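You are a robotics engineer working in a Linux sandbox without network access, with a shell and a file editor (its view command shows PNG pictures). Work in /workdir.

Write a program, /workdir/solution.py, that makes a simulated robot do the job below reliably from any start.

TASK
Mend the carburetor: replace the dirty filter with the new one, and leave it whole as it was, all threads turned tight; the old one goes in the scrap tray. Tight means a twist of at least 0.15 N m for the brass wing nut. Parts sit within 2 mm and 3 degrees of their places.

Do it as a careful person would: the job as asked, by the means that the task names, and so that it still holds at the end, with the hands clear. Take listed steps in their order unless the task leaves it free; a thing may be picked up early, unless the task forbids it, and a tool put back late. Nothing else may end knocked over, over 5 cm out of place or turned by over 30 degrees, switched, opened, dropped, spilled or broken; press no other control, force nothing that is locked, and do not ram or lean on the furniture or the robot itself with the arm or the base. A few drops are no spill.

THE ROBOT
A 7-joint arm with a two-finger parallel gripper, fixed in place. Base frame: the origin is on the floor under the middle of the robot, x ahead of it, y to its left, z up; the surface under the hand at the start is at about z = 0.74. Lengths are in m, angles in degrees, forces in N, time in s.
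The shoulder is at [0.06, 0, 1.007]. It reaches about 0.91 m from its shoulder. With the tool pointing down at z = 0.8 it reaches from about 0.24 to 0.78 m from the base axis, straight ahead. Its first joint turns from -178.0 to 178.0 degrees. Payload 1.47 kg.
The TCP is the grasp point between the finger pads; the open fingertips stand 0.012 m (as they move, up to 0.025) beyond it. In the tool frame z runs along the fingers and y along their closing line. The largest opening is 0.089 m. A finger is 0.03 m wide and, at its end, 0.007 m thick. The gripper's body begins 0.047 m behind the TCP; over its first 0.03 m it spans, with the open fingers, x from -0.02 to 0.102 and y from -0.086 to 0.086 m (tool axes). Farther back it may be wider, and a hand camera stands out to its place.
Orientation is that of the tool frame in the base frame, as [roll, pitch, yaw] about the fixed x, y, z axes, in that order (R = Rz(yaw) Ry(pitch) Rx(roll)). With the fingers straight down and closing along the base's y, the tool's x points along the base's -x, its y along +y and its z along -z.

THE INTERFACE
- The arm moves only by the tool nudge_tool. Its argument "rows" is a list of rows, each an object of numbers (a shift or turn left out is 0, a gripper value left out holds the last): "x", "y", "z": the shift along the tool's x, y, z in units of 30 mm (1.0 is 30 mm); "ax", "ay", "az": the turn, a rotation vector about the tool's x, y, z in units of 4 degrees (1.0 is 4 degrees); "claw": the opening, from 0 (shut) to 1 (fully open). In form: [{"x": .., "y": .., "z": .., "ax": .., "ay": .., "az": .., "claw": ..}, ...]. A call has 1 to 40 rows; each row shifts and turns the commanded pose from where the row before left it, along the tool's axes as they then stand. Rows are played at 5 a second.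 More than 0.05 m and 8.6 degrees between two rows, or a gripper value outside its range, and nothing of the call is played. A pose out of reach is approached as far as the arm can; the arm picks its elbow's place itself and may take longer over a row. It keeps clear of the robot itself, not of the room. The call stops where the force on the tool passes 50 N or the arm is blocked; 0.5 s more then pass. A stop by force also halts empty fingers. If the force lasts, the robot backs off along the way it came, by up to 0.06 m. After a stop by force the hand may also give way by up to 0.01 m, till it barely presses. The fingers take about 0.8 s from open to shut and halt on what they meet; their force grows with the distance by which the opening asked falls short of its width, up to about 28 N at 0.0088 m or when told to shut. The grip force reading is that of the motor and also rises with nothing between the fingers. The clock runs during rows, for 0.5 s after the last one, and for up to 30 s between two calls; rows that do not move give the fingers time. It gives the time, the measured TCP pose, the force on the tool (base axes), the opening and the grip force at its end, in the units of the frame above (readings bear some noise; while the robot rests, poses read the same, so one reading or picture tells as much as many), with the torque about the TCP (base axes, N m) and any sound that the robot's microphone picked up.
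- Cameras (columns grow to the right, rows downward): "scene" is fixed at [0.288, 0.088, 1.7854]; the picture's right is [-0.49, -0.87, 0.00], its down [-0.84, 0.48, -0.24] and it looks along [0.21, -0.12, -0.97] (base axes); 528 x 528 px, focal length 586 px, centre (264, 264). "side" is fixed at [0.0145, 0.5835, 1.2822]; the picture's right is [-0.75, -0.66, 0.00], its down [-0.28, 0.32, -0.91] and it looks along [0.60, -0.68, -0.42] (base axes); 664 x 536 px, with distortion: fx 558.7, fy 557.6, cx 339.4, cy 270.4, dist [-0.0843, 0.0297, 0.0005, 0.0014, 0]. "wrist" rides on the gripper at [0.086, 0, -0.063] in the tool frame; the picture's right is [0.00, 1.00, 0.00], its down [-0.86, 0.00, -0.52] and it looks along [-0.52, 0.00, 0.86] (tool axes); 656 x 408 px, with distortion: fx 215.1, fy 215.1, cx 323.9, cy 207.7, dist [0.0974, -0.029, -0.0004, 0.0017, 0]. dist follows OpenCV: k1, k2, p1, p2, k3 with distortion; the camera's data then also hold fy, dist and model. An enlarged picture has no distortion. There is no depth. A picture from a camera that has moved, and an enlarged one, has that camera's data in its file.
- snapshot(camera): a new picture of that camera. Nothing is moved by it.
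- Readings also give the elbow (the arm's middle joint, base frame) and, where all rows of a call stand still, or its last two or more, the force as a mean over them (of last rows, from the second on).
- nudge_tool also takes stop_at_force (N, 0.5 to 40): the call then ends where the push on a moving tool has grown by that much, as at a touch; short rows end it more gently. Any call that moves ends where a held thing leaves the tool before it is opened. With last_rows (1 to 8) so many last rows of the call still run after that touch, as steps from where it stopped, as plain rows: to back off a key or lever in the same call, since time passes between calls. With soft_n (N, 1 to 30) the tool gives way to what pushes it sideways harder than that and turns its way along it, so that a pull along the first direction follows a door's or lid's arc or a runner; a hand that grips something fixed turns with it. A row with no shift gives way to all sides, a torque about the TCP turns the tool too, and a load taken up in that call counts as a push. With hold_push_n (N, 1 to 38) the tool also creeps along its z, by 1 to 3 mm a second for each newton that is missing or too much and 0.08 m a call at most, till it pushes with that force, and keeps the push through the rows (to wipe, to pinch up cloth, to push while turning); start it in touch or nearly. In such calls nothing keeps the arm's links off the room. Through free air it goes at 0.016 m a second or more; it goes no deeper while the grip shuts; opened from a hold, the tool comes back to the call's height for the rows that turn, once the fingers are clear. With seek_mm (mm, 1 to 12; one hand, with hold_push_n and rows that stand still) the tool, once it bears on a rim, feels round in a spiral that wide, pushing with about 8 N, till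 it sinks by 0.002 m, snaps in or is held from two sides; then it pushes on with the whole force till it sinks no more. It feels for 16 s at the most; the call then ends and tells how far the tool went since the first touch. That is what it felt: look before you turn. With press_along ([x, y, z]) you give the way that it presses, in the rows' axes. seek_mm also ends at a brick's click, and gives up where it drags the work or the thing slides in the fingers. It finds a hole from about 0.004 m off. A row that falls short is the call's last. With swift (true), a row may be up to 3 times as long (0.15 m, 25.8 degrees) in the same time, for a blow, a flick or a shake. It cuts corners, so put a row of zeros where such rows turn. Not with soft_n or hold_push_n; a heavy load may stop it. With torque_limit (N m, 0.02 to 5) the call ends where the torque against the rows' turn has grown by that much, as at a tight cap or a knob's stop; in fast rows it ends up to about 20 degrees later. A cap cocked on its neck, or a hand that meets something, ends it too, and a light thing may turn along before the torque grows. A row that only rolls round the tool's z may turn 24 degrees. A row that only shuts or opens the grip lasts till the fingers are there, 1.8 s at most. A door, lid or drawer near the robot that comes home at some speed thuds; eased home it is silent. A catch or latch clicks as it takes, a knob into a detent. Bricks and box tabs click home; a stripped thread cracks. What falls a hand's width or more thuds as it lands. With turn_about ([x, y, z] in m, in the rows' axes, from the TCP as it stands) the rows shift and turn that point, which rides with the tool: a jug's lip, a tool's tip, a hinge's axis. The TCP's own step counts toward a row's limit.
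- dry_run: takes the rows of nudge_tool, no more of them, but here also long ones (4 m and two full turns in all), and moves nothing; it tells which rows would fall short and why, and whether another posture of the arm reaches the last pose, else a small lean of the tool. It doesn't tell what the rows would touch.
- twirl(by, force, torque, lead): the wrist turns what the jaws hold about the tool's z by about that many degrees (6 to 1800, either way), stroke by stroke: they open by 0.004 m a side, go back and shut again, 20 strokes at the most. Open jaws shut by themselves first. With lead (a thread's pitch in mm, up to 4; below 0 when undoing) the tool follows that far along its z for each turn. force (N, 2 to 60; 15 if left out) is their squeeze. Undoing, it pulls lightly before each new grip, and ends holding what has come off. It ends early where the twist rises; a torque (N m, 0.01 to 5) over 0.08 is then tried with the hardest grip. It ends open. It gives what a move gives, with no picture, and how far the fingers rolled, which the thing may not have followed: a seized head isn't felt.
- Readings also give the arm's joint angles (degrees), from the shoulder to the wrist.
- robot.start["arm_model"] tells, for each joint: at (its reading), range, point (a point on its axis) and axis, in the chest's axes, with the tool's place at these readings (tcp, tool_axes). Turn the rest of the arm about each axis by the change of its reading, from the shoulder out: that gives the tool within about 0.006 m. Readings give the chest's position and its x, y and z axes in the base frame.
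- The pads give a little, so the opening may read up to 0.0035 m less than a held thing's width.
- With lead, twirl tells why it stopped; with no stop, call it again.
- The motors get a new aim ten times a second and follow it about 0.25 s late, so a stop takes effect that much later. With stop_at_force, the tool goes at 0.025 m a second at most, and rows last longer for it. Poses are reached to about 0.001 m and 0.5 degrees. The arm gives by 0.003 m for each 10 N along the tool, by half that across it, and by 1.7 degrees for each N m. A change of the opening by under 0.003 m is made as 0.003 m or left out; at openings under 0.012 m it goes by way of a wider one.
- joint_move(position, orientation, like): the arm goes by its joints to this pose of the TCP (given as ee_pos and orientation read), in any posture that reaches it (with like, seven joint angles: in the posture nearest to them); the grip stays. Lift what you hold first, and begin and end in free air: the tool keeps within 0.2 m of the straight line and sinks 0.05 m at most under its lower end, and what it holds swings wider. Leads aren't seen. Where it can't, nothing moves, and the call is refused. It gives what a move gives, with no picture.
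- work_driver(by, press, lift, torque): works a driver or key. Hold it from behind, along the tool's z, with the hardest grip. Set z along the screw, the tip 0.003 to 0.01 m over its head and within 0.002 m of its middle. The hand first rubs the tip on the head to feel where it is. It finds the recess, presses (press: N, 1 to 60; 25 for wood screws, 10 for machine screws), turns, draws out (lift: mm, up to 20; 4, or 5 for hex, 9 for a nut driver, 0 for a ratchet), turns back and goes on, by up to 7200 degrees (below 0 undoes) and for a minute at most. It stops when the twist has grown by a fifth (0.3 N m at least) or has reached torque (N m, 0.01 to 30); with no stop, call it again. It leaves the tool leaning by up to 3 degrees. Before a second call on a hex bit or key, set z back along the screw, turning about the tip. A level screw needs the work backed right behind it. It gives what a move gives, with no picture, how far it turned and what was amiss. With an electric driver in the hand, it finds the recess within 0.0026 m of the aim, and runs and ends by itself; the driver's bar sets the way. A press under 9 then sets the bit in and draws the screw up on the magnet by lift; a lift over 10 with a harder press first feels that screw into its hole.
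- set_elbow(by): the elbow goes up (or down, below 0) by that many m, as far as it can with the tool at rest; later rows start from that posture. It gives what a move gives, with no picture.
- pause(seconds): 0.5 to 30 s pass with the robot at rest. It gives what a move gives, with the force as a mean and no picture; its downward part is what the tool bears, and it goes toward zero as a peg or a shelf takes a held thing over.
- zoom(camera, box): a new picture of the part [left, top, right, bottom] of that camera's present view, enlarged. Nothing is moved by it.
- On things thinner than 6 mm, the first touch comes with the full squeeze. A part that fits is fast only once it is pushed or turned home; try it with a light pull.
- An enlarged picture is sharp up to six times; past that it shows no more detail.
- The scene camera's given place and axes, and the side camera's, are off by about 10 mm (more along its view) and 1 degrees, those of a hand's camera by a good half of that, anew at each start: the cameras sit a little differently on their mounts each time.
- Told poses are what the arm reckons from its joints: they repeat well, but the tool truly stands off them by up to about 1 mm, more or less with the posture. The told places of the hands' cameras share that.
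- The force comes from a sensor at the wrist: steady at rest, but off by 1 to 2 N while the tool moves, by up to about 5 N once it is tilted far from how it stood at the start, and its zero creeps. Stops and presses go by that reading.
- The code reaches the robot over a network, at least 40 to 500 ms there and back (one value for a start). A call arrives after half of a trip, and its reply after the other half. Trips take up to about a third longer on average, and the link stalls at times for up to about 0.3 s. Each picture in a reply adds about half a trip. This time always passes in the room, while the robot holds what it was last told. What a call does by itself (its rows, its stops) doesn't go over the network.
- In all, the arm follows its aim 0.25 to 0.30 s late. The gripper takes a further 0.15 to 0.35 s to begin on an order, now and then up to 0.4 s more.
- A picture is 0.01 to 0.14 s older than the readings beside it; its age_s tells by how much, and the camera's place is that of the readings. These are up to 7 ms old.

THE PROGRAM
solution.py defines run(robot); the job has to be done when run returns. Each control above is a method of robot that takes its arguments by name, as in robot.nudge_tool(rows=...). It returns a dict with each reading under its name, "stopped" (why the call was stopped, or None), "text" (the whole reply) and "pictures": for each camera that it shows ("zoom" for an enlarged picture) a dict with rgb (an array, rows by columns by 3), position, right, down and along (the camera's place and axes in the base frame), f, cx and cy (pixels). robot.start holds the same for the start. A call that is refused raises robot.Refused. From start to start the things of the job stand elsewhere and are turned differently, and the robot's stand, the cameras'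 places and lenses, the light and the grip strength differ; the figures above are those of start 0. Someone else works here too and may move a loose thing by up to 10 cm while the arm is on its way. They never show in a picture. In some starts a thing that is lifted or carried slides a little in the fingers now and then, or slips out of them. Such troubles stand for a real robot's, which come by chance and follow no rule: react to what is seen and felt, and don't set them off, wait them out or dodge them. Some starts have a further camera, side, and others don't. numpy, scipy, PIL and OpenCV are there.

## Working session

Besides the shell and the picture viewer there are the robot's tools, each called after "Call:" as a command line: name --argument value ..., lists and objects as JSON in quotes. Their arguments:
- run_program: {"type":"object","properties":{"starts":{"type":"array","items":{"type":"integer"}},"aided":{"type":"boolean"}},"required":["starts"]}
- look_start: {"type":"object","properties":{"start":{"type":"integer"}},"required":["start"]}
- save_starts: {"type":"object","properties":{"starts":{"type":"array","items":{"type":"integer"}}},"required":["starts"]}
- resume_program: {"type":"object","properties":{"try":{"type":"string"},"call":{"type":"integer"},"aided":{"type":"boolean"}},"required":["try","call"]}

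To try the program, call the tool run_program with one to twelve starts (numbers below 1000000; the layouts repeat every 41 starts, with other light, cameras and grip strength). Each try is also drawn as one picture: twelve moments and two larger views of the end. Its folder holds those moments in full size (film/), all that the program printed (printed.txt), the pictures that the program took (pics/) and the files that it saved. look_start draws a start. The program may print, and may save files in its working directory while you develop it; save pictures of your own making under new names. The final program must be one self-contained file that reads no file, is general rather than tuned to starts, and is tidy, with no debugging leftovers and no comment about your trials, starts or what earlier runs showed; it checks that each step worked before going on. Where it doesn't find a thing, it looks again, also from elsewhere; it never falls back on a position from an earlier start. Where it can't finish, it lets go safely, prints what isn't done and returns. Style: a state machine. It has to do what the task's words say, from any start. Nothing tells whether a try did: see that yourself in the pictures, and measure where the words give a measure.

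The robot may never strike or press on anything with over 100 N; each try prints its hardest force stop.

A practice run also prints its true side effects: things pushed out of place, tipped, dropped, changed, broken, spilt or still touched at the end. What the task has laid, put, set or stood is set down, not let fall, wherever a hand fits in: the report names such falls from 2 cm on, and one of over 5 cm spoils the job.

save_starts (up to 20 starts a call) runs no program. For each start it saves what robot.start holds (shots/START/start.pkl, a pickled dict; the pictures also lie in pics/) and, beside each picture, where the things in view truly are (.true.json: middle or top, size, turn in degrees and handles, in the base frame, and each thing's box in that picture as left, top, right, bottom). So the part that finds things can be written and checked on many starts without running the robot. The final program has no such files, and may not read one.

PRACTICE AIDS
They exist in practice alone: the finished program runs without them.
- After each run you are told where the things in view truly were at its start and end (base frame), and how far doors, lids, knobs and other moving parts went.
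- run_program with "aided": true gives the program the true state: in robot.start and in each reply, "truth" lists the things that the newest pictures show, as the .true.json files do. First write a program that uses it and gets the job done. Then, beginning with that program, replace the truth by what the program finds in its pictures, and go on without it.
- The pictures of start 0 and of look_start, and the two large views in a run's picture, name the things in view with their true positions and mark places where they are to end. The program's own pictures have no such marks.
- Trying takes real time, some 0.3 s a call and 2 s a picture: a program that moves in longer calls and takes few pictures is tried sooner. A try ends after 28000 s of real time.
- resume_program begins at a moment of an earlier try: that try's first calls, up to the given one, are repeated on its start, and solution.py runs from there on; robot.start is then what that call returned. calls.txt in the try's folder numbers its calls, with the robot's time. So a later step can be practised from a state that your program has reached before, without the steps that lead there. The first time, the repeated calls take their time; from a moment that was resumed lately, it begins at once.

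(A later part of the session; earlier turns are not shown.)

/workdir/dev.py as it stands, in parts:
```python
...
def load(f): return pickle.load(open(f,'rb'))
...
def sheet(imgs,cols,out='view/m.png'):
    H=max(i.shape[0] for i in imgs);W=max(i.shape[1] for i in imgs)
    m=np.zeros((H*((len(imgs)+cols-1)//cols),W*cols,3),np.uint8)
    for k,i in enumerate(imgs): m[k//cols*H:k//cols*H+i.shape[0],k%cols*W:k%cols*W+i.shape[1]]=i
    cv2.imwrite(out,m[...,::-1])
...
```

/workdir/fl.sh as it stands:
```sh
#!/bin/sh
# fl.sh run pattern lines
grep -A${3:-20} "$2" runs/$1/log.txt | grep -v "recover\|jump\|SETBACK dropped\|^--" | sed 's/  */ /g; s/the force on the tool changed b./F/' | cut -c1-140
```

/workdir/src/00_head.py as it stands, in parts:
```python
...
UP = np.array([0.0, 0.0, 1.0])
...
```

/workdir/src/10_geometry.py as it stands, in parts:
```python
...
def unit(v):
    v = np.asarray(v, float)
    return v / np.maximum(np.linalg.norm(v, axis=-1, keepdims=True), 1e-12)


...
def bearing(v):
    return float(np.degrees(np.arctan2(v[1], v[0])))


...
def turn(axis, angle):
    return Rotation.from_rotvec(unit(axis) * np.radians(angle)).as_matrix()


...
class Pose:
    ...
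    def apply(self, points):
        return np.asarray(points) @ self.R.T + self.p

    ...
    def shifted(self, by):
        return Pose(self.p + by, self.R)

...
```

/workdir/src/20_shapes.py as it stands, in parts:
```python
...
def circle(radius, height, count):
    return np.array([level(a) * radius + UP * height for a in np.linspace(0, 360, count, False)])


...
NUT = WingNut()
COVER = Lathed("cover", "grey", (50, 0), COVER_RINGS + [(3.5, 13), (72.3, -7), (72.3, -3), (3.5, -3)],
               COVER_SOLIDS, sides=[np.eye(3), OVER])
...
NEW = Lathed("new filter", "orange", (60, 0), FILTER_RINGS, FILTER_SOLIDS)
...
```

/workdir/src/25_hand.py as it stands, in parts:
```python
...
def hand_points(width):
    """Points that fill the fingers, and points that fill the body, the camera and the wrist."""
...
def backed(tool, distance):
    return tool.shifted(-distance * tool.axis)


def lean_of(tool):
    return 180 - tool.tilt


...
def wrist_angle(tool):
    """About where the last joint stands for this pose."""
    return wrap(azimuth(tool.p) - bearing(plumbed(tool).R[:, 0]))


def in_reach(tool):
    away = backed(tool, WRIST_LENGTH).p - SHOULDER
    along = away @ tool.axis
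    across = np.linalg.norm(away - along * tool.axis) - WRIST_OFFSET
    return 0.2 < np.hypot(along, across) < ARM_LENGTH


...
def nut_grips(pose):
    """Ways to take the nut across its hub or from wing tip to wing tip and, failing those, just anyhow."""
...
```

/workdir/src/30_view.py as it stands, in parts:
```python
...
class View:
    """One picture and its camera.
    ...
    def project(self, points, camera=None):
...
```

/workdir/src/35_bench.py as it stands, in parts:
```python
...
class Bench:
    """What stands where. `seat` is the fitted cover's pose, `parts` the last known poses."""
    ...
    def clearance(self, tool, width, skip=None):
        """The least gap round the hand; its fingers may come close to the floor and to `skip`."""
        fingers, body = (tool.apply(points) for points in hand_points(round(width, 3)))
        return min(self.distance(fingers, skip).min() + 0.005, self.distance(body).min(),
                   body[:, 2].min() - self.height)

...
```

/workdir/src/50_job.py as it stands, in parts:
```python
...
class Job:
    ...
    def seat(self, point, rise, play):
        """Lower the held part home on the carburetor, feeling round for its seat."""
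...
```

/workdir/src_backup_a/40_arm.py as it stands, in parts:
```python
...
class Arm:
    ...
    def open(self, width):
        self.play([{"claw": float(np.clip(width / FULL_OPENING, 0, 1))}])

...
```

```bash
cd /workdir && ls runs | tail -14; grep -n "FORCED" runs/036_start67/log.txt; ./fl.sh 036_start67 "FORCED DROP" 60 | head -90
```

```text
033_start59
033_start60
034_start60
035_start60
036_start61
036_start62
036_start63
036_start64
036_start65
036_start66
036_start67
036_start68
036_start69
036_start87
37:217  416 FORCED DROP ('cover', 0) 135 mm
75:318  586 FORCED DROP ('dirty filter', 0) 45 mm
117:435  780 FORCED DROP ('cover', 1) 35 mm
148:520  918 FORCED DROP ('wing nut', 1) 117 mm
217 416 FORCED DROP ('cover', 0) 135 mm
218 417 heard thud
224 427 PARK_COVER
224 427 hunt cover 
229 432 search cover 2 0.4 sup 0.53 [635.5 154.8 757.7] tilt 179.1 yaw 0 | err [105.4 100.9 -60.3] ttilt 80 (0.3s)
229 432 search cover 75 0.06 sup 0.32 [595. 120.4 871.3] tilt 2.7 yaw -0 | err [65.1 66.3 59.3] ttilt 80 (1.3s)
229 432 search cover 73 0.01 sup 0.36 [532.3 55.9 818.9] tilt 78.6 yaw -177 | err [ 0.1 -0. 4.4] ttilt 80 (0.8s)
229 432 search cover 190 0.2 sup 0.53 [635.6 154.9 757.5] tilt 178.7 yaw -0 | err [105.5 100.9 -60.5] ttilt 80 (3.8s)
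234 444 search cover 2 0.4 sup 0.46 [680.6 139.6 759.3] tilt 178.8 yaw 0 | err [150.6 85.5 -58.7] ttilt 80 (0.3s)
238 452 search cover 3 0.02 sup 0.09 [666.7 122. 758.6] tilt 178.3 yaw 0 | err [136.7 67.9 -59.4] ttilt 80 (0.2s)
238 452 search cover 3 0.02 sup 0.07 [671.3 136.4 754.1] tilt 4.8 yaw 0 | err [141.3 82.6 -57.9] ttilt 80 (0.1s)
238 452 search cover 75 0.06 sup 0.22 [553.7 97.3 907.6] tilt 21.5 yaw 0 | err [23.8 42.3 95.4] ttilt 80 (1.6s)
238 452 search cover 190 0.01 sup 0.50 [533.6 56.1 814.6] tilt 79.7 yaw -58 | err [1.5 0.1 0.2] ttilt 80 (1.1s)
242 462 search cover 3 0.02 sup 0.59 [532.8 55.5 815.1] tilt 79.6 yaw -58 | err [ 0.6 -0.6 0.6] ttilt 80 (0.1s)
242 462 search cover 3 0.02 sup 0.33 [537.1 59.7 813.3] tilt 99.6 yaw -58 | err [ 9.2 7.7 -2.2] ttilt 80 (0.2s)
242 462 pick cover
252 475 search cover 3 0.02 sup 0.57 [533.3 54.7 813.8] tilt 79.7 yaw -58 | err [ 1.2 -1.3 -0.7] ttilt 80 (0.5s)
252 475 search cover 3 0.02 sup 0.31 [537.8 59.2 813.3] tilt 101.1 yaw -59 | err [ 9.9 7.2 -2.3] ttilt 80 (0.5s)
254 475 hover_over tool [513.1 37.5 826.7] head 63 lean 60 open 62 cost 0.3 rough False
265 494 search cover 12 0.012 sup 0.57 [534.1 54.8 813.8] tilt 79.7 yaw -59 | err [ 1. -1.3 -0.7] ttilt 80 (0.2s)
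265 494 measure_grip [ 2.2 0.5 30.6] lean 20.1 w 42.0
268 504 park
280 522 search cover 12 0.012 sup 0.65 [391.3 -40.3 807. ] tilt 0.3 yaw -125 | err [ 1.3 -1.3 0. ] ttilt 0 (0.3s)
280 522 measure_grip [ 3.3 0.9 30.9] lean 19.9 w 42.0
289 539 stop 15: F[396.4 -35.4 777.3] F [-0.2, 0.6, -2.3] T 0.03
289 539 lower [390.7 -40.7 740.5] head 30 slack 0 -> -0.6 mm F [-0.2 0.6 -2.3]
292 544 PARK_COVER
294 546 search cover 3 0.02 sup 0.66 [390.8 -40.1 747.5] tilt 0.1 yaw -124 | err [ 0.8 -1.1 0.5] ttilt 0 (0.1s)
294 546 search cover 3 0.02 sup 0.38 [391.5 -39.6 741.3] tilt 179.9 yaw -124 | err [ 1.5 -0.6 -11.7] ttilt 0 (0.1s)
294 546 SCRAP_DIRTY
298 553 search dirty filter 3 0.02 sup 0.50 [592.2 119.9 882.2] tilt 0.8 yaw 0 | err [ 0.9 -1.1 1.7] ttilt 0 (0.1s)
298 553 pick dirty filter
303 561 search dirty filter 3 0.02 sup 0.55 [591.7 120. 880.1] tilt 0.2 yaw 0 | err [ 0.8 -1.1 -0.4] ttilt 0 (0.1s)
303 561 hover_over tool [576. 178.4 880.1] head 15 lean 0 open 44 cost -0.7 rough False
315 580 search dirty filter 12 0.012 sup 0.51 [591.5 119. 879.8] tilt 0.2 yaw -0 | err [ 0.6 -1. -0.7] ttilt 0 (0.3s)
315 580 measure_grip [-0.1 61.9 0.8] lean 0.0 w 18.4
318 586 FORCED DROP ('dirty filter', 0) 45 mm
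325 598 SCRAP_DIRTY
325 598 hunt dirty filter 
330 603 search dirty filter 1 0.4 sup 0.34 [606.7 299.9 789.1] tilt 11.4 yaw 0 | err [ 14.3 224.7 -94. ] ttilt 0 (0.2s)
330 603 search dirty filter 72 0.06 sup 0.55 [589.1 75.7 885. ] tilt 1.7 yaw 0 | err [ 1.3 -1. 1.5] ttilt 0 (1.2s)
333 609 search dirty filter 3 0.02 sup 0.61 [589.1 75.1 883.9] tilt 0.6 yaw 0 | err [ 0.9 -1. 0.4] ttilt 0 (0.1s)
333 609 pick dirty filter
338 615 search dirty filter 3 0.02 sup 0.59 [588.8 75.1 883.7] tilt 0.3 yaw 0 | err [ 0.7 -0.8 0.2] ttilt 0 (0.1s)
338 615 hover_over tool [588.9 14.6 883.7] head 0 lean 0 open 44 cost -0.7 rough False
350 634 search dirty filter 12 0.012 sup 0.52 [587.5 74.2 883.7] tilt 0.2 yaw 0 | err [-0.5 -0.7 -0.8] ttilt 0 (0.3s)
350 634 measure_grip [ -1.6 -59.3 0.3] lean 0.0 w 18.8
356 645 find_tray False (array([ 590.7, -136.7, 740.5]), 0)
365 657 search dirty filter 12 0.012 sup 0.52 [ 591.5 -136.4 849.1] tilt 0.5 yaw -45 | err [ 0.3 -0.2 -0.4] ttilt 0 (0.2s)
365 657 measure_grip [ -1. -60.3 0.1] lean 0.0 w 18.8
371 670 stop 16: F[ 549.4 -180.8 788.9] F [0.2, 0.8, -0.2] T 0.0
371 670 lower [ 590.7 -136.7 744.5] head 315 slack 0 -> -0.8 mm F [ 0.2 0.8 -0.2]
374 676 SCRAP_DIRTY
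376 677 search dirty filter 3 0.02 sup 0.60 [ 590.6 -138. 788.8] tilt 0.1 yaw -45 | err [ 0.7 -1. 0.3] ttilt 0 (0.1s)
376 677 FIT_FILTER
381 687 search new filter 3 0.02 sup 0.68 [593.9 331.2 785.2] tilt 0.1 yaw -0 | err [ 0.9 -0.8 0.7] ttilt 0 (0.1s)
381 687 pick new filter
387 696 search new filter 3 0.02 sup 0.64 [593.5 330.8 784.9] tilt 0.1 yaw 0 | err [ 0.5 -1.1 0.4] ttilt 0 (0.1s)
387 696 hover_over tool [623.8 278.4 784.9] head 30 lean 0 open 44 cost -0.7 rough False
399 715 search new filter 12 0.012 sup 0.60 [593.5 329.3 784.7] tilt 0.1 yaw 0 | err [ 0.5 -1.6 -0.8] ttilt 0 (0.3s)
399 715 measure_grip [ -0.5 -59.1 0.3] lean 0.0 w 20.0
405 726 search new filter 12 0.012 sup 0.61 [590.9 119.5 915.5] tilt 0.5 yaw -15 | err [-0.1 -0.7 0. ] ttilt 0 (0.3s)
405 726 measure_grip [ -0.3 -59.2 0.3] lean 0.0 w 20.0
409 736 stop 16: F[606.3 62.2 879.6] F [0.3, 0.9, 0.3] T 0.04
409 736 lower [590.7 119.3 835.5] head 15 slack 0 -> -1.2 mm F [0.3 0.9 0.3]
412 741 FIT_FILTER
414 742 search new filter 3 0.02 sup 0.62 [590.9 119.1 879.8] tilt 0.3 yaw -15 | err [-0.2 -0.8 -0.7] ttilt 0 (0.1s)
414 742 FIT_COVER
419 750 search cover 3 0.02 sup 0.66 [391.1 -40.2 747.5] tilt 0.0 yaw -124 | err [ 1.1 -1.2 0.5] ttilt 0 (0.1s)
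419 750 search cover 3 0.02 sup 0.42 [391.5 -40.2 745.6] tilt 179.9 yaw -124 | err [ 1.5 -1.2 -7.4] ttilt 0 (0.1s)
419 750 pick cover
423 756 search cover 3 0.02 sup 0.69 [390.8 -40.1 747.4] tilt 0.1 yaw -124 | err [ 0.8 -1.1 0.4] ttilt 0 (0.2s)
423 756 search cover 3 0.02 sup 0.36 [391.2 -40. 741.6] tilt 179.6 yaw -124 | err [ 1.3 -1. -11.4] ttilt 0 (0.2s)
423 756 hover_over tool [390.8 -40.1 773.5] head -4 lean 0 open 62 cost -0.7 rough False
432 772 search cover 12 0.012 sup 0.68 [390.6 -40.7 747.4] tilt 0.1 yaw -124 | err [ 0.6 -0.7 0.4] ttilt 0 (0.3s)
432 772 measure_grip [ 0.2 0.8 26. ] lean 0.0 w 41.6
435 780 FORCED DROP ('cover', 1) 35 mm
442 792 FIT_COVER
442 792 hunt cover 
447 797 search cover 2 0.4 sup 0.43 [ 593.8 -151.4 760.8] tilt 179.0 yaw 0 | err [ 55.8 -229.3 -129.2] ttilt 20 (0.3s)
451 804 search cover 3 0.02 sup 0.24 [ 585.3 -134.2 770. ] tilt 178.0 yaw -0 | err [ 47.3 -212.3 -120. ] ttilt 20 (0.1s)
451 804 search cover 3 0.02 sup 0.13 [ 574. -143. 757.6] tilt 2.4 yaw -0 | err [ 36.1 -221. -126.4] ttilt 20 (0.1s)
451 804 search cover 75 0.06 sup 0.60 [539.2 78.3 884.5] tilt 20.0 yaw -2 | err [ 0.4 -0.3 0.3] ttilt 20 (1.1s)
455 812 search cover 3 0.02 sup 0.65 [539.4 78.2 884.6] tilt 20.1 yaw -2 | err [ 0.6 -0.5 0.4] ttilt 20 (0.1s)
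455 812 search cover 3 0.02 sup 0.37 [541.5 79.4 879.2] tilt 159.9 yaw -2 | err [ 4.3 2.1 -10.7] ttilt 20 (0.1s)
455 812 pick cover
459 817 search cover 3 0.02 sup 0.63 [539.2 78.2 884.7] tilt 20.1 yaw -2 | err [ 0.4 -0.4 0.5] ttilt 20 (0.2s)
459 817 search cover 3 0.02 sup 0.35 [541.1 79.3 879.3] tilt 159.9 yaw -2 | err [ 3.9 2. -10.5] ttilt 20 (0.1s)
459 817 hover_over tool [532.3 72.5 909.2] head -46 lean 20 open 62 cost -0.7 rough False
471 837 search cover 12 0.012 sup 0.62 [539.2 78.1 884.4] tilt 20.1 yaw -2 | err [ 0.5 -0.6 0.2] ttilt 20 (0.3s)
```

```bash
cd /workdir && grep -n "FORCED" runs/036_start69/log.txt; tail -70 runs/036_start69/log.txt | cut -c1-170
```

```text
21:173  350 FORCED DROP ('wing nut', 0) 147 mm
52:256  492 FORCED DROP ('dirty filter', 0) 11 mm
79:340  638 FORCED DROP ('new filter', 1) 7 mm
107:417  766 FORCED DROP ('cover', 1) 140 mm
155:562 1023 FORCED DROP ('wing nut', 1) 27 mm
630 1152  sight_nut [572.5 -42.7 890.3] tilt 88.4 yaw 178 | err [-0.1 -0.2  1.5] ttilt 90
630 1152  pick wing nut
634 1160  sight_nut [572.2 -42.5 888.8] tilt 89.9 yaw 179 | err [-0.5 -0.  -0.2] ttilt 90
638 1168  sight_nut [572.  -42.8 889.7] tilt 90.0 yaw 178 | err [-0.7 -0.3  0.7] ttilt 90
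642 1176  sight_nut [572.  -42.7 888.9] tilt 90.0 yaw 178 | err [-0.7 -0.2 -0.1] ttilt 90
646 1184  sight_nut [572.  -42.4 889.9] tilt 90.0 yaw 178 | err [-0.7  0.1  0.9] ttilt 90
650 1192  sight_nut [572.  -42.7 888.7] tilt 90.0 yaw 178 | err [-0.7 -0.2 -0.3] ttilt 90
650 1192 !! SETBACK the wing nut does not stay where it was seen
650 1192  recover
654 1200 START_NUT
657 1204  sight_nut [572.1 -42.9 889.3] tilt 89.0 yaw 179 | err [-0.7 -0.4  0.4] ttilt 90
657 1204  pick wing nut
661 1212  sight_nut [572.2 -42.8 888.5] tilt 89.9 yaw 178 | err [-0.5 -0.3 -0.5] ttilt 90
665 1220  sight_nut [572.2 -42.9 889.5] tilt 89.7 yaw 178 | err [-0.4 -0.4  0.6] ttilt 90
669 1228  sight_nut [572.  -42.7 888.8] tilt 89.9 yaw 178 | err [-0.7 -0.2 -0.2] ttilt 90
673 1236  sight_nut [572.1 -42.5 889.5] tilt 90.0 yaw 178 | err [-0.6 -0.   0.5] ttilt 90
677 1244  sight_nut [572.1 -42.7 889. ] tilt 90.2 yaw 178 | err [-0.6 -0.2 -0. ] ttilt 90
677 1244 !! SETBACK the wing nut does not stay where it was seen
677 1244  recover
681 1252 START_NUT
684 1257  sight_nut [571.9 -42.6 889.5] tilt 89.2 yaw 179 | err [-0.9 -0.1  0.6] ttilt 90
684 1257  pick wing nut
688 1265  sight_nut [572.3 -42.4 889. ] tilt 89.9 yaw 179 | err [-0.5  0.1  0. ] ttilt 90
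692 1273  sight_nut [572.  -42.7 889.8] tilt 89.8 yaw 178 | err [-0.7 -0.2  0.8] ttilt 90
696 1281  sight_nut [572.3 -42.6 888.9] tilt 89.9 yaw 179 | err [-0.5 -0.1 -0.1] ttilt 90
700 1289  sight_nut [572.1 -42.7 889.2] tilt 89.9 yaw 178 | err [-0.7 -0.2  0.2] ttilt 90
704 1297  sight_nut [572.2 -42.8 888.4] tilt 89.9 yaw 178 | err [-0.5 -0.3 -0.6] ttilt 90
704 1297 !! SETBACK the wing nut does not stay where it was seen
704 1297  recover
708 1305 START_NUT
711 1310  sight_nut [571.4 -42.5 888.2] tilt 88.5 yaw 179 | err [-1.4  0.  -0.6] ttilt 90
711 1310  pick wing nut
715 1316  sight_nut [572.2 -42.6 889.7] tilt 89.8 yaw 178 | err [-0.5 -0.1  0.7] ttilt 90
719 1324  sight_nut [572.1 -42.8 888.8] tilt 90.0 yaw 179 | err [-0.7 -0.3 -0.2] ttilt 90
723 1332  sight_nut [572.  -42.5 889.7] tilt 89.9 yaw 178 | err [-0.7 -0.   0.7] ttilt 90
727 1340  sight_nut [572.2 -42.6 889. ] tilt 90.1 yaw 178 | err [-0.5 -0.1  0. ] ttilt 90
731 1349  sight_nut [571.9 -42.6 889.7] tilt 89.7 yaw 178 | err [-0.8 -0.1  0.7] ttilt 90
731 1349 !! SETBACK the wing nut does not stay where it was seen
731 1349  recover
735 1357 START_NUT
738 1360  sight_nut [572.4 -42.9 889.9] tilt 89.5 yaw 179 | err [-0.4 -0.4  1. ] ttilt 90
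738 1360  pick wing nut
742 1368  sight_nut [572.1 -42.8 888.4] tilt 89.9 yaw 178 | err [-0.7 -0.3 -0.6] ttilt 90
746 1376  sight_nut [572.  -42.5 889.6] tilt 89.8 yaw 178 | err [-0.7 -0.   0.6] ttilt 90
750 1384  sight_nut [572.  -42.6 888.7] tilt 90.0 yaw 178 | err [-0.8 -0.1 -0.3] ttilt 90
754 1391  sight_nut [572.1 -42.8 889.6] tilt 89.6 yaw 178 | err [-0.6 -0.3  0.7] ttilt 90
758 1399  sight_nut [572.1 -42.7 888.8] tilt 90.0 yaw 178 | err [-0.6 -0.2 -0.2] ttilt 90
758 1399 !! SETBACK the wing nut does not stay where it was seen
758 1399  recover
762 1407 START_NUT
765 1412  sight_nut [571.5 -42.5 888.6] tilt 88.7 yaw 179 | err [-1.3 -0.  -0.2] ttilt 90
765 1412  pick wing nut
769 1418  sight_nut [572.  -42.6 889.5] tilt 90.0 yaw 178 | err [-0.7 -0.1  0.5] ttilt 90
773 1426  sight_nut [572.3 -42.9 888.7] tilt 90.0 yaw 178 | err [-0.5 -0.4 -0.3] ttilt 90
777 1434  sight_nut [572.2 -42.6 889.7] tilt 89.5 yaw 178 | err [-0.5 -0.1  0.7] ttilt 90
781 1442  sight_nut [572.3 -42.5 888.7] tilt 90.1 yaw 178 | err [-0.5 -0.  -0.3] ttilt 90
785 1450  sight_nut [571.9 -42.6 889.3] tilt 90.1 yaw 178 | err [-0.8 -0.1  0.3] ttilt 90
785 1450 !! SETBACK the wing nut does not stay where it was seen
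785 1450  recover
789 1458 START_NUT
792 1462  sight_nut [572.5 -42.6 890.4] tilt 88.6 yaw 178 | err [-0.1 -0.1  1.6] ttilt 90
792 1462  pick wing nut
796 1469  sight_nut [572.1 -42.6 889. ] tilt 89.9 yaw 179 | err [-0.7 -0.1  0. ] ttilt 90
800 1477  sight_nut [571.8 -42.6 889.6] tilt 89.8 yaw 178 | err [-0.9 -0.1  0.6] ttilt 90
804 1485  sight_nut [572.1 -42.7 889. ] tilt 89.9 yaw 178 | err [-0.6 -0.2 -0. ] ttilt 90
808 1493  sight_nut [572.1 -42.7 889.5] tilt 89.8 yaw 178 | err [-0.6 -0.2  0.5] ttilt 90
812 1501  sight_nut [572.5 -42.7 888.5] tilt 89.9 yaw 179 | err [-0.3 -0.2 -0.5] ttilt 90
812 1501 !! SETBACK the wing nut does not stay where it was seen
812 1501  recover
817 1513 seat [639.2 -29.8 883.6] mount [-1.3  3.9 -8.4] twist 0.0
```

```bash
cd /workdir && sed -n 148,185p runs/036_start67/log.txt | cut -c1-190; echo; sed -n 155,166p runs/036_start69/log.txt | cut -c1-190; awk '$1>=630 && $1<=650' runs/036_start69/joints.txt | cut -c1-120
```

```text
520  918 FORCED DROP ('wing nut', 1) 117 mm
521  920    heard thud
522  921 !! SETBACK dropped
522  921  recover
527  929 START_NUT
527  929  hunt wing nut 
535  942  sight_nut [509.5 154.5 747.1] tilt 91.2 yaw -76 | err [ 0.3 -0.6  0.9] ttilt 90
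535  942  pick wing nut
541  954  sight_nut [509.3 154.3 747. ] tilt 89.9 yaw -75 | err [ 0.1 -0.9  1. ] ttilt 90
541  954  hover_over tool [497.8 155.3 767.6] head 150 lean 15 open 39 cost 7.9 rough True
549  967    stop 13: the force on the tool changed b [493.2 158.2 790.1] F [-0.9, 0.6, 0.8] T -0.06
549  967 !! SETBACK the fingers met something on the way to the wing nut
549  967  recover
554  975 START_NUT
559  982  sight_nut [509.6 154.4 747.4] tilt 92.0 yaw -76 | err [ 0.4 -0.7  1.1] ttilt 90
559  982  pick wing nut
565  994  sight_nut [509.3 154.2 746.9] tilt 90.1 yaw -75 | err [ 0.1 -1.   0.9] ttilt 90
565  994  hover_over tool [497.8 155.1 767.6] head 150 lean 15 open 39 cost 9.9 rough True
572 1006    stop 11: the force on the tool changed b [491.8 158.  790.1] F [-0.9, 0.8, 0.5] T -0.05
572 1006 !! SETBACK the fingers met something on the way to the wing nut
572 1006  recover
577 1014 START_NUT
582 1022  sight_nut [509.8 154.8 747.4] tilt 92.2 yaw -75 | err [ 0.6 -0.5  1.1] ttilt 90
582 1022  pick wing nut
588 1033  sight_nut [509.  154.3 747. ] tilt 90.0 yaw -75 | err [-0.2 -0.9  1. ] ttilt 90
588 1033  hover_over tool [497.4 155.3 767.6] head 150 lean 15 open 39 cost 11.9 rough True
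593 1043    stop 13: the force on the tool changed b [492.4 158.8 789.9] F [-0.6, 1.3, 0.7] T -0.01
593 1043 !! SETBACK the fingers met something on the way to the wing nut
593 1043  recover
598 1051 START_NUT
603 1058  sight_nut [509.7 154.7 747.1] tilt 91.2 yaw -76 | err [ 0.5 -0.3  0.9] ttilt 90
603 1058  pick wing nut
609 1070  sight_nut [509.  154.3 747. ] tilt 90.0 yaw -75 | err [-0.2 -0.9  1. ] ttilt 90
609 1070  hover_over tool [497.4 155.3 767.6] head 150 lean 15 open 39 cost 13.9 rough True
617 1083    stop 12: the force on the tool changed b [492.5 158.9 789.9] F [-1.5, 0.8, 0.8] T -0.03
617 1083 !! SETBACK the fingers met something on the way to the wing nut
617 1083  recover
622 1091 START_NUT

562 1023 FORCED DROP ('wing nut', 1) 27 mm
564 1026 !! SETBACK dropped
564 1026  recover
569 1034 START_NUT
569 1034  hunt wing nut 
576 1047  sight_nut [572.2 -42.8 889.8] tilt 90.3 yaw 179 | err [-0.6 -0.3  0.7] ttilt 90
576 1047  pick wing nut
580 1055  sight_nut [572.1 -42.4 888.8] tilt 90.0 yaw 178 | err [-0.6  0.1 -0.2] ttilt 90
584 1064  sight_nut [572.2 -42.6 889.6] tilt 89.8 yaw 178 | err [-0.5 -0.1  0.6] ttilt 90
588 1072  sight_nut [572.2 -42.6 888.9] tilt 89.9 yaw 178 | err [-0.6 -0.1 -0.1] ttilt 90
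592 1080  sight_nut [572.1 -42.6 889.6] tilt 90.1 yaw 178 | err [-0.7 -0.1  0.6] ttilt 90
596 1088  sight_nut [572.4 -42.7 888.6] tilt 90.0 yaw 178 | err [-0.3 -0.2 -0.4] ttilt 90
631 [571.6 -42.5 968.3] head -5 [  9.5   8.5 -15.2 106.8   2.5  64.9  -1.8] [ 154.1    2.1 1288.9]
632 [573.2 -27.7 968.2] head 88 [  4.2   8.3  -7.8 106.8   1.3  64.8 -91.9] [ 153.9   -0.  1289. ]
633 [573.1 -27.8 968.3] head 88 [  4.2   8.3  -7.8 106.8   1.3  64.8 -91.7] [ 153.9   -0.  1289. ]
635 [573.1 -27.8 968.3] head 88 [  4.2   8.3  -7.8 106.8   1.3  64.8 -91.7] [ 153.9   -0.  1289. ]
636 [551.5 -34.8 968. ] head -0 [  4.1  -5.7  -8.4 127.9   0.2  42.5  -4.4] [  82.9   -6.1 1304. ]
637 [551.5 -34.7 967.7] head 0 [  4.2  -5.6  -8.4 127.9   0.3  42.6  -4.5] [  82.9   -6.1 1304. ]
639 [551.4 -34.7 967.7] head 0 [  4.2  -5.6  -8.4 127.9   0.3  42.6  -4.5] [  82.9   -6.1 1304. ]
640 [572.7 -27.6 967.6] head 88 [ 10.    8.5 -13.9 106.8   2.1  65.  -92.5] [ 155.1    3.9 1289. ]
641 [572.6 -27.4 967.7] head 88 [ 10.    8.5 -13.8 106.8   2.1  64.9 -92.4] [ 154.1    4.  1288.9]
643 [572.6 -27.4 967.6] head 88 [ 10.    8.5 -13.8 106.8   2.1  64.9 -92.4] [ 154.1    4.  1288.9]
644 [551.2 -35.3 968.5] head -0 [  9.7  -5.7 -13.8 127.7  -0.6  42.9  -3.6] [  83.    -9.  1303.9]
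645 [550.9 -35.3 968.1] head -0 [  9.7  -5.7 -13.9 127.8  -0.6  42.8  -3.8] [  83.    -9.  1303.9]
647 [550.9 -35.3 968.1] head -0 [  9.7  -5.7 -13.9 127.8  -0.6  42.8  -3.8] [  83.    -9.  1303.9]
648 [572.3 -27.  967.6] head 88 [  8.7   8.3 -12.4 107.1   1.9  64.6 -92.5] [ 154.1    3.1 1290.1]
649 [572.5 -27.3 968.1] head 88 [  8.7   8.3 -12.4 107.    1.9  64.7 -92.5] [ 154.1    3.1 1290.1]
```

```bash
cd /workdir && grep -n "FORCED\|SHORT" runs/036_start63/log.txt | head -12 | cut -c1-330; grep -B14 -m1 "SHORT" runs/036_start63/log.txt | cut -c1-170; echo; grep -n "FORCED\|SHORT" runs/036_start64/log.txt | head -8 | cut -c1-330;  grep -B8 -m1 "SHORT" runs/036_start64/log.txt | cut -c1-170; ls runs/036_start67 runs/036_start67/film | head -40 | tr '\n' ' '
```

```text
50:253  455 FORCED DROP ('dirty filter', 0) 108 mm
82:336  588 FORCED DROP ('new filter', 1) 58 mm
135:486  812 FORCED DROP ('cover', 1) 142 mm
146:504  844   SHORT aim [128.6 -26.4 999. ] head -21 lean 31 at [207.8  -6.6 990.2] head -15 t: 843.5
168:520  872   SHORT aim [128.6 -26.4 998.9] head -21 lean 31 at [209.9  -4.9 989.1] head -5 t: 872.3
191:537  901   SHORT aim [128.7 -26.5 998.9] head -21 lean 31 at [206.3  -5.4 989.4] head -6 t: 900.9
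213:553  928   SHORT aim [128.7 -26.5 998.6] head -21 lean 31 at [207.3  -6.5 990.7] head -15 t: 928.1
235:569  957   SHORT aim [128.6 -26.4 999. ] head -21 lean 31 at [210.7  -4.3 989.7] head -16 t: 957.4
258:586  988   SHORT aim [128.8 -26.5 998.5] head -21 lean 31 at [209.1  -5.3 990.3] head -15 t: 988.3
280:602 1015   SHORT aim [128.6 -26.5 999.1] head -21 lean 31 at [209.7  -4.2 990. ] head -5 t: 1015.2
303:619 1046   SHORT aim [128.7 -26.5 999.1] head -21 lean 31 at [206.5  -5.3 990. ] head -6 t: 1045.5
471  786  hover_over tool [391.2 -91.5 773.3] head -15 lean 0 open 62 cost -0.7 rough False
483  805   search cover 12 0.012 sup 0.61 [390.9 -91.4 746.9] tilt 0.1 yaw 0 (0.2s)
483  805  measure_grip [-0.6  0.1 26.5] lean 0.0 w 41.2
486  812 FORCED DROP ('cover', 1) 142 mm
487  814    heard thud
488  816 !! SETBACK dropped
488  816  recover
493  823 FIT_COVER
493  823  hunt cover 
498  828   search cover 2 0.4 sup 0.54 [639.4 108.4 757.2] tilt 177.9 yaw 0 (0.2s)
502  836   search cover 3 0.02 sup 0.08 [646.7  89.2 757.7] tilt 179.2 yaw 0 (0.1s)
502  836   search cover 3 0.02 sup 0.11 [637.1 108.3 757. ] tilt 2.4 yaw 0 (0.1s)
502  836   search cover 75 0.06 sup 0.35 [590.6  68.9 862.3] tilt 168.1 yaw -1 (1.2s)
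502  836   search cover 101 0.01 sup 0.59 [492.1 -13.6 796.9] tilt 43.2 yaw -141 (0.9s)
504  844   SHORT aim [128.6 -26.4 999. ] head -21 lean 31 at [207.8  -6.6 990.2] head -15 t: 843.5

21:173  272 FORCED DROP ('wing nut', 0) 5 mm
47:276  419   SHORT aim [149.3  15.1 952.4] head -30 lean 59 at [334.7  46.3 869.7] head -30 t: 418.7
62:280  425   SHORT aim [ 62.4   0.5 922.5] head -30 lean 59 at [276.1  48.3 888.9] head -30 t: 424.9
76:281  426   SHORT aim [ 90.7   6.9 952.3] head -30 lean 59 at [223.   36.4 907.1] head -30 t: 426.3
91:284  429   SHORT aim [204.4  47.2 919.9] head -30 lean 59 at [223.   36.3 907.1] head -30 t: 429.3
105:285  430   SHORT aim [ 91.2   7.  951.3] head -30 lean 59 at [223.1  36.3 907.1] head -30 t: 430.1
120:288  433   SHORT aim [204.6  47.2 919.9] head -30 lean 59 at [223.   36.3 907.1] head -30 t: 433.1
134:289  434   SHORT aim [ 91.2   7.  949.9] head -30 lean 59 at [223.1  36.3 907.1] head -30 t: 433.9
244  369  pick wing nut
250  379  sight_nut [466.7  50.7 746.7] tilt 88.2 yaw -135 | err [ 1.7 -0.2  1. ] ttilt 90
250  379  hover_over tool [477.3  40.2 764.9] head -45 lean 0 open 50 cost 1.5 rough False
262  395   search wing nut 21 0.006 sup 0.54 [466.   52.3 744.9] tilt 89.4 yaw -136 | err [-0.   1.3 -1. ] ttilt 90 (0.3s)
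262  395  measure_grip [-15.3  -0.4  18.3] lean 89.4 w 33.3
263  398  park
272  412    stop 15: the force on the tool changed b [463.2  53.3 766.3] F [-1.3, -0.3, 0.3] T 0.12
272  412  lower [470.8  50.5 740.2] head 330 slack 30 -> 0.3 mm F [-1.3 -0.3  0.3]
276  419   SHORT aim [149.3  15.1 952.4] head -30 lean 59 at [334.7  46.3 869.7] head -30 t: 418.7
runs/036_start67: calls.txt film film.png joints.txt log.txt pics printed.txt solution.py v007.pkl v010.pkl v013.pkl v016.pkl v019.pkl v022.pkl v025.pkl v028.pkl v031.pkl v040.pkl v044.pkl v175.pkl v184.pkl v195.pkl v199.pkl v203.pkl v214.pkl v228.pkl v229.pkl v233.pkl v234.pkl v238.pkl v242.pkl v252.pkl v265.pkl v280.pkl v294.pkl v298.pkl v303.pkl v315.pkl v329.pkl 
```

```bash
cd /workdir && ls runs/036_start67/film; python3 - <<'E'
from dev import *
exec(open('src/45_handler.py').read()) if 'Handler' not in globals() else None
b=Bench(Pose([0.5907,0.1193,0.8835]))
b.parts={COVER:b.seat,NEW:b.seat.shifted(UP*-0.003)}
nut=Pose([0.5093,0.1543,0.747],turn(UP,-75)@turn([1,0,0],90))
for s in (1,-1):
  nut=Pose([0.5093,0.1543,0.747],turn(UP,-75)@turn([1,0,0],90*s))
  b.parts[NUT]=nut
  print('---',nut.axis)
  for g in nut_grips(nut):
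    gap=b.clearance(g.tool,g.opening,NUT)
    if gap>0.002: print(g.tool.p*1000,'head %.0f lean %.0f cost %.1f gap %.1f'%(bearing(g.tool.R[:,0]),lean_of(g.tool),g.cost,gap*1000),in_reach(g.tool),in_reach(backed(g.tool,0.06)),'wr %.0f'%wrist_angle(g.tool))
E
```

```text
00_0s.png
01_38s.png
02_90s.png
03_133s.png
04_192s.png
05_303s.png
06_424s.png
07_653s.png
08_765s.png
09_897s.png
10_1106s.png
11_1289s.png
--- [-0.97 -0.26  0.  ]
[489.57 149.01 767.26] head -165 lean 15 cost 2.5 gap 6.8 True True wr -176
[483.39 147.36 767.48] head -165 lean 30 cost 3.5 gap 8.8 True True wr -176
[476.57 145.53 765.89] head 15 lean 45 cost 5.3 gap 3.1 True False wr 4
[497.57 161.1  768.32] head 120 lean 25 cost 8.7 gap 5.5 True True wr -100
[498.59 156.43 767.82] head 135 lean 15 cost 8.5 gap 5.6 True True wr -115
[495.56 159.46 768.15] head 135 lean 25 cost 8.8 gap 6.5 True True wr -115
[497.74 155.26 767.7 ] head 150 lean 15 cost 8.6 gap 9.3 True True wr -130
[494.05 157.39 768.03] head 150 lean 25 cost 8.9 gap 12.8 True True wr -130
[497.23 153.91 767.5 ] head 165 lean 15 cost 8.7 gap 9.0 True True wr -146
[493.15 155.   767.85] head 165 lean 25 cost 9.1 gap 14.5 True True wr -145
[497.07 152.49 767.4 ] head 180 lean 15 cost 8.8 gap 7.1 True True wr -161
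[492.86 152.49 767.75] head 180 lean 25 cost 9.2 gap 8.1 True True wr -161
[497.27 151.08 767.37] head -165 lean 15 cost 8.8 gap 2.5 True True wr -176
[493.2  149.99 767.73] head -165 lean 25 cost 9.2 gap 6.1 True True wr -176
[494.16 147.65 767.75] head -150 lean 25 cost 9.2 gap 3.0 True True wr 169
--- [0.97 0.26 0.  ]
[511.09 164.72 768.32] head 120 lean 25 cost 8.7 gap 2.1 True True wr -100
[509.09 163.09 768.15] head 135 lean 25 cost 8.8 gap 5.5 True True wr -115
[507.57 161.02 768.03] head 150 lean 25 cost 8.9 gap 5.5 True True wr -130
[506.67 158.63 767.85] head 165 lean 25 cost 9.1 gap 5.8 True True wr -145
[506.38 156.11 767.75] head 180 lean 25 cost 9.2 gap 4.8 True True wr -161
```

View /workdir/runs/036_start67/film.png

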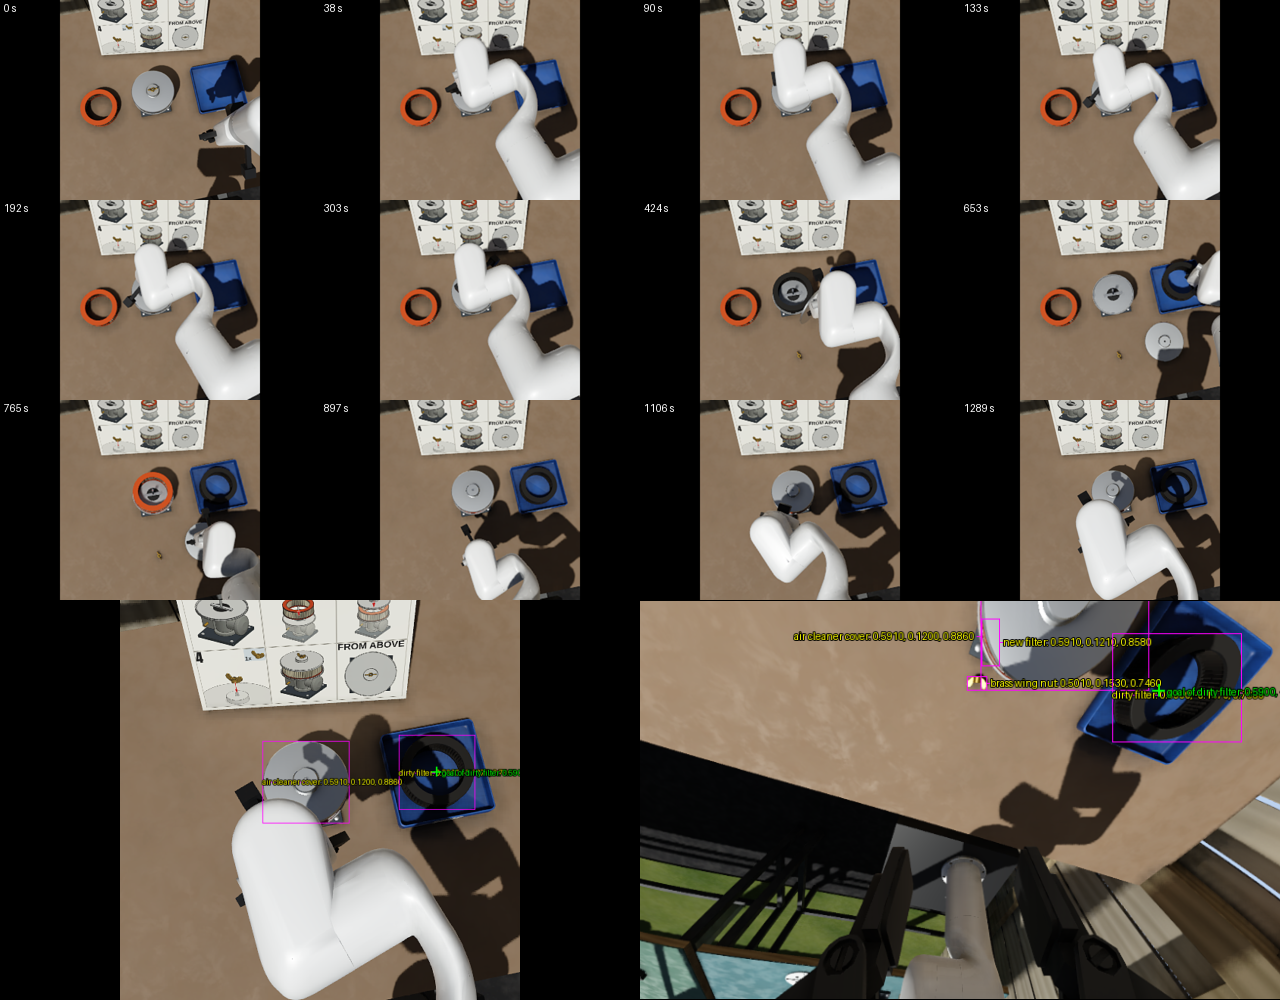

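```bash
cd /workdir && python3 - <<'E'
from dev import *
import os
imgs=[]
for s in sorted(os.listdir('shots'),key=int):
    d=load(f'shots/{s}/start.pkl')
    if 'side' not in d['pictures']: continue
    v=View(d['pictures']['side'])
    tool=Pose(d['ee_pos'],Rotation.from_euler('xyz',d['orientation'],degrees=True).as_matrix())
    c=v.project(tool.apply([0,0,-0.1]))
    look=unit(tool.p-v.camera.p)@tool.R
    if not (np.all(c>90) and np.all(c<v.size-90)): continue
    if abs(look[1])<0.9: continue
    S=4
    img=cv2.resize(v.rgb,None,fx=S,fy=S,interpolation=cv2.INTER_CUBIC)
    f,b=hand_points(0.089)
    for u in v.project(tool.apply(np.vstack([f,b]))): cv2.circle(img,tuple(np.round((u+0.5)*S).astype(int)),1,(0,255,0),-1)
    x,y=(c*S).astype(int)
    imgs.append(img[y-340:y+340,x-300:x+300]); print(s,look)
    if len(imgs)==2: break
sheet(imgs,2)
E
```

```text
18 [-0.42 -0.91  0.07]
53 [-0.28 -0.96  0.03]
```

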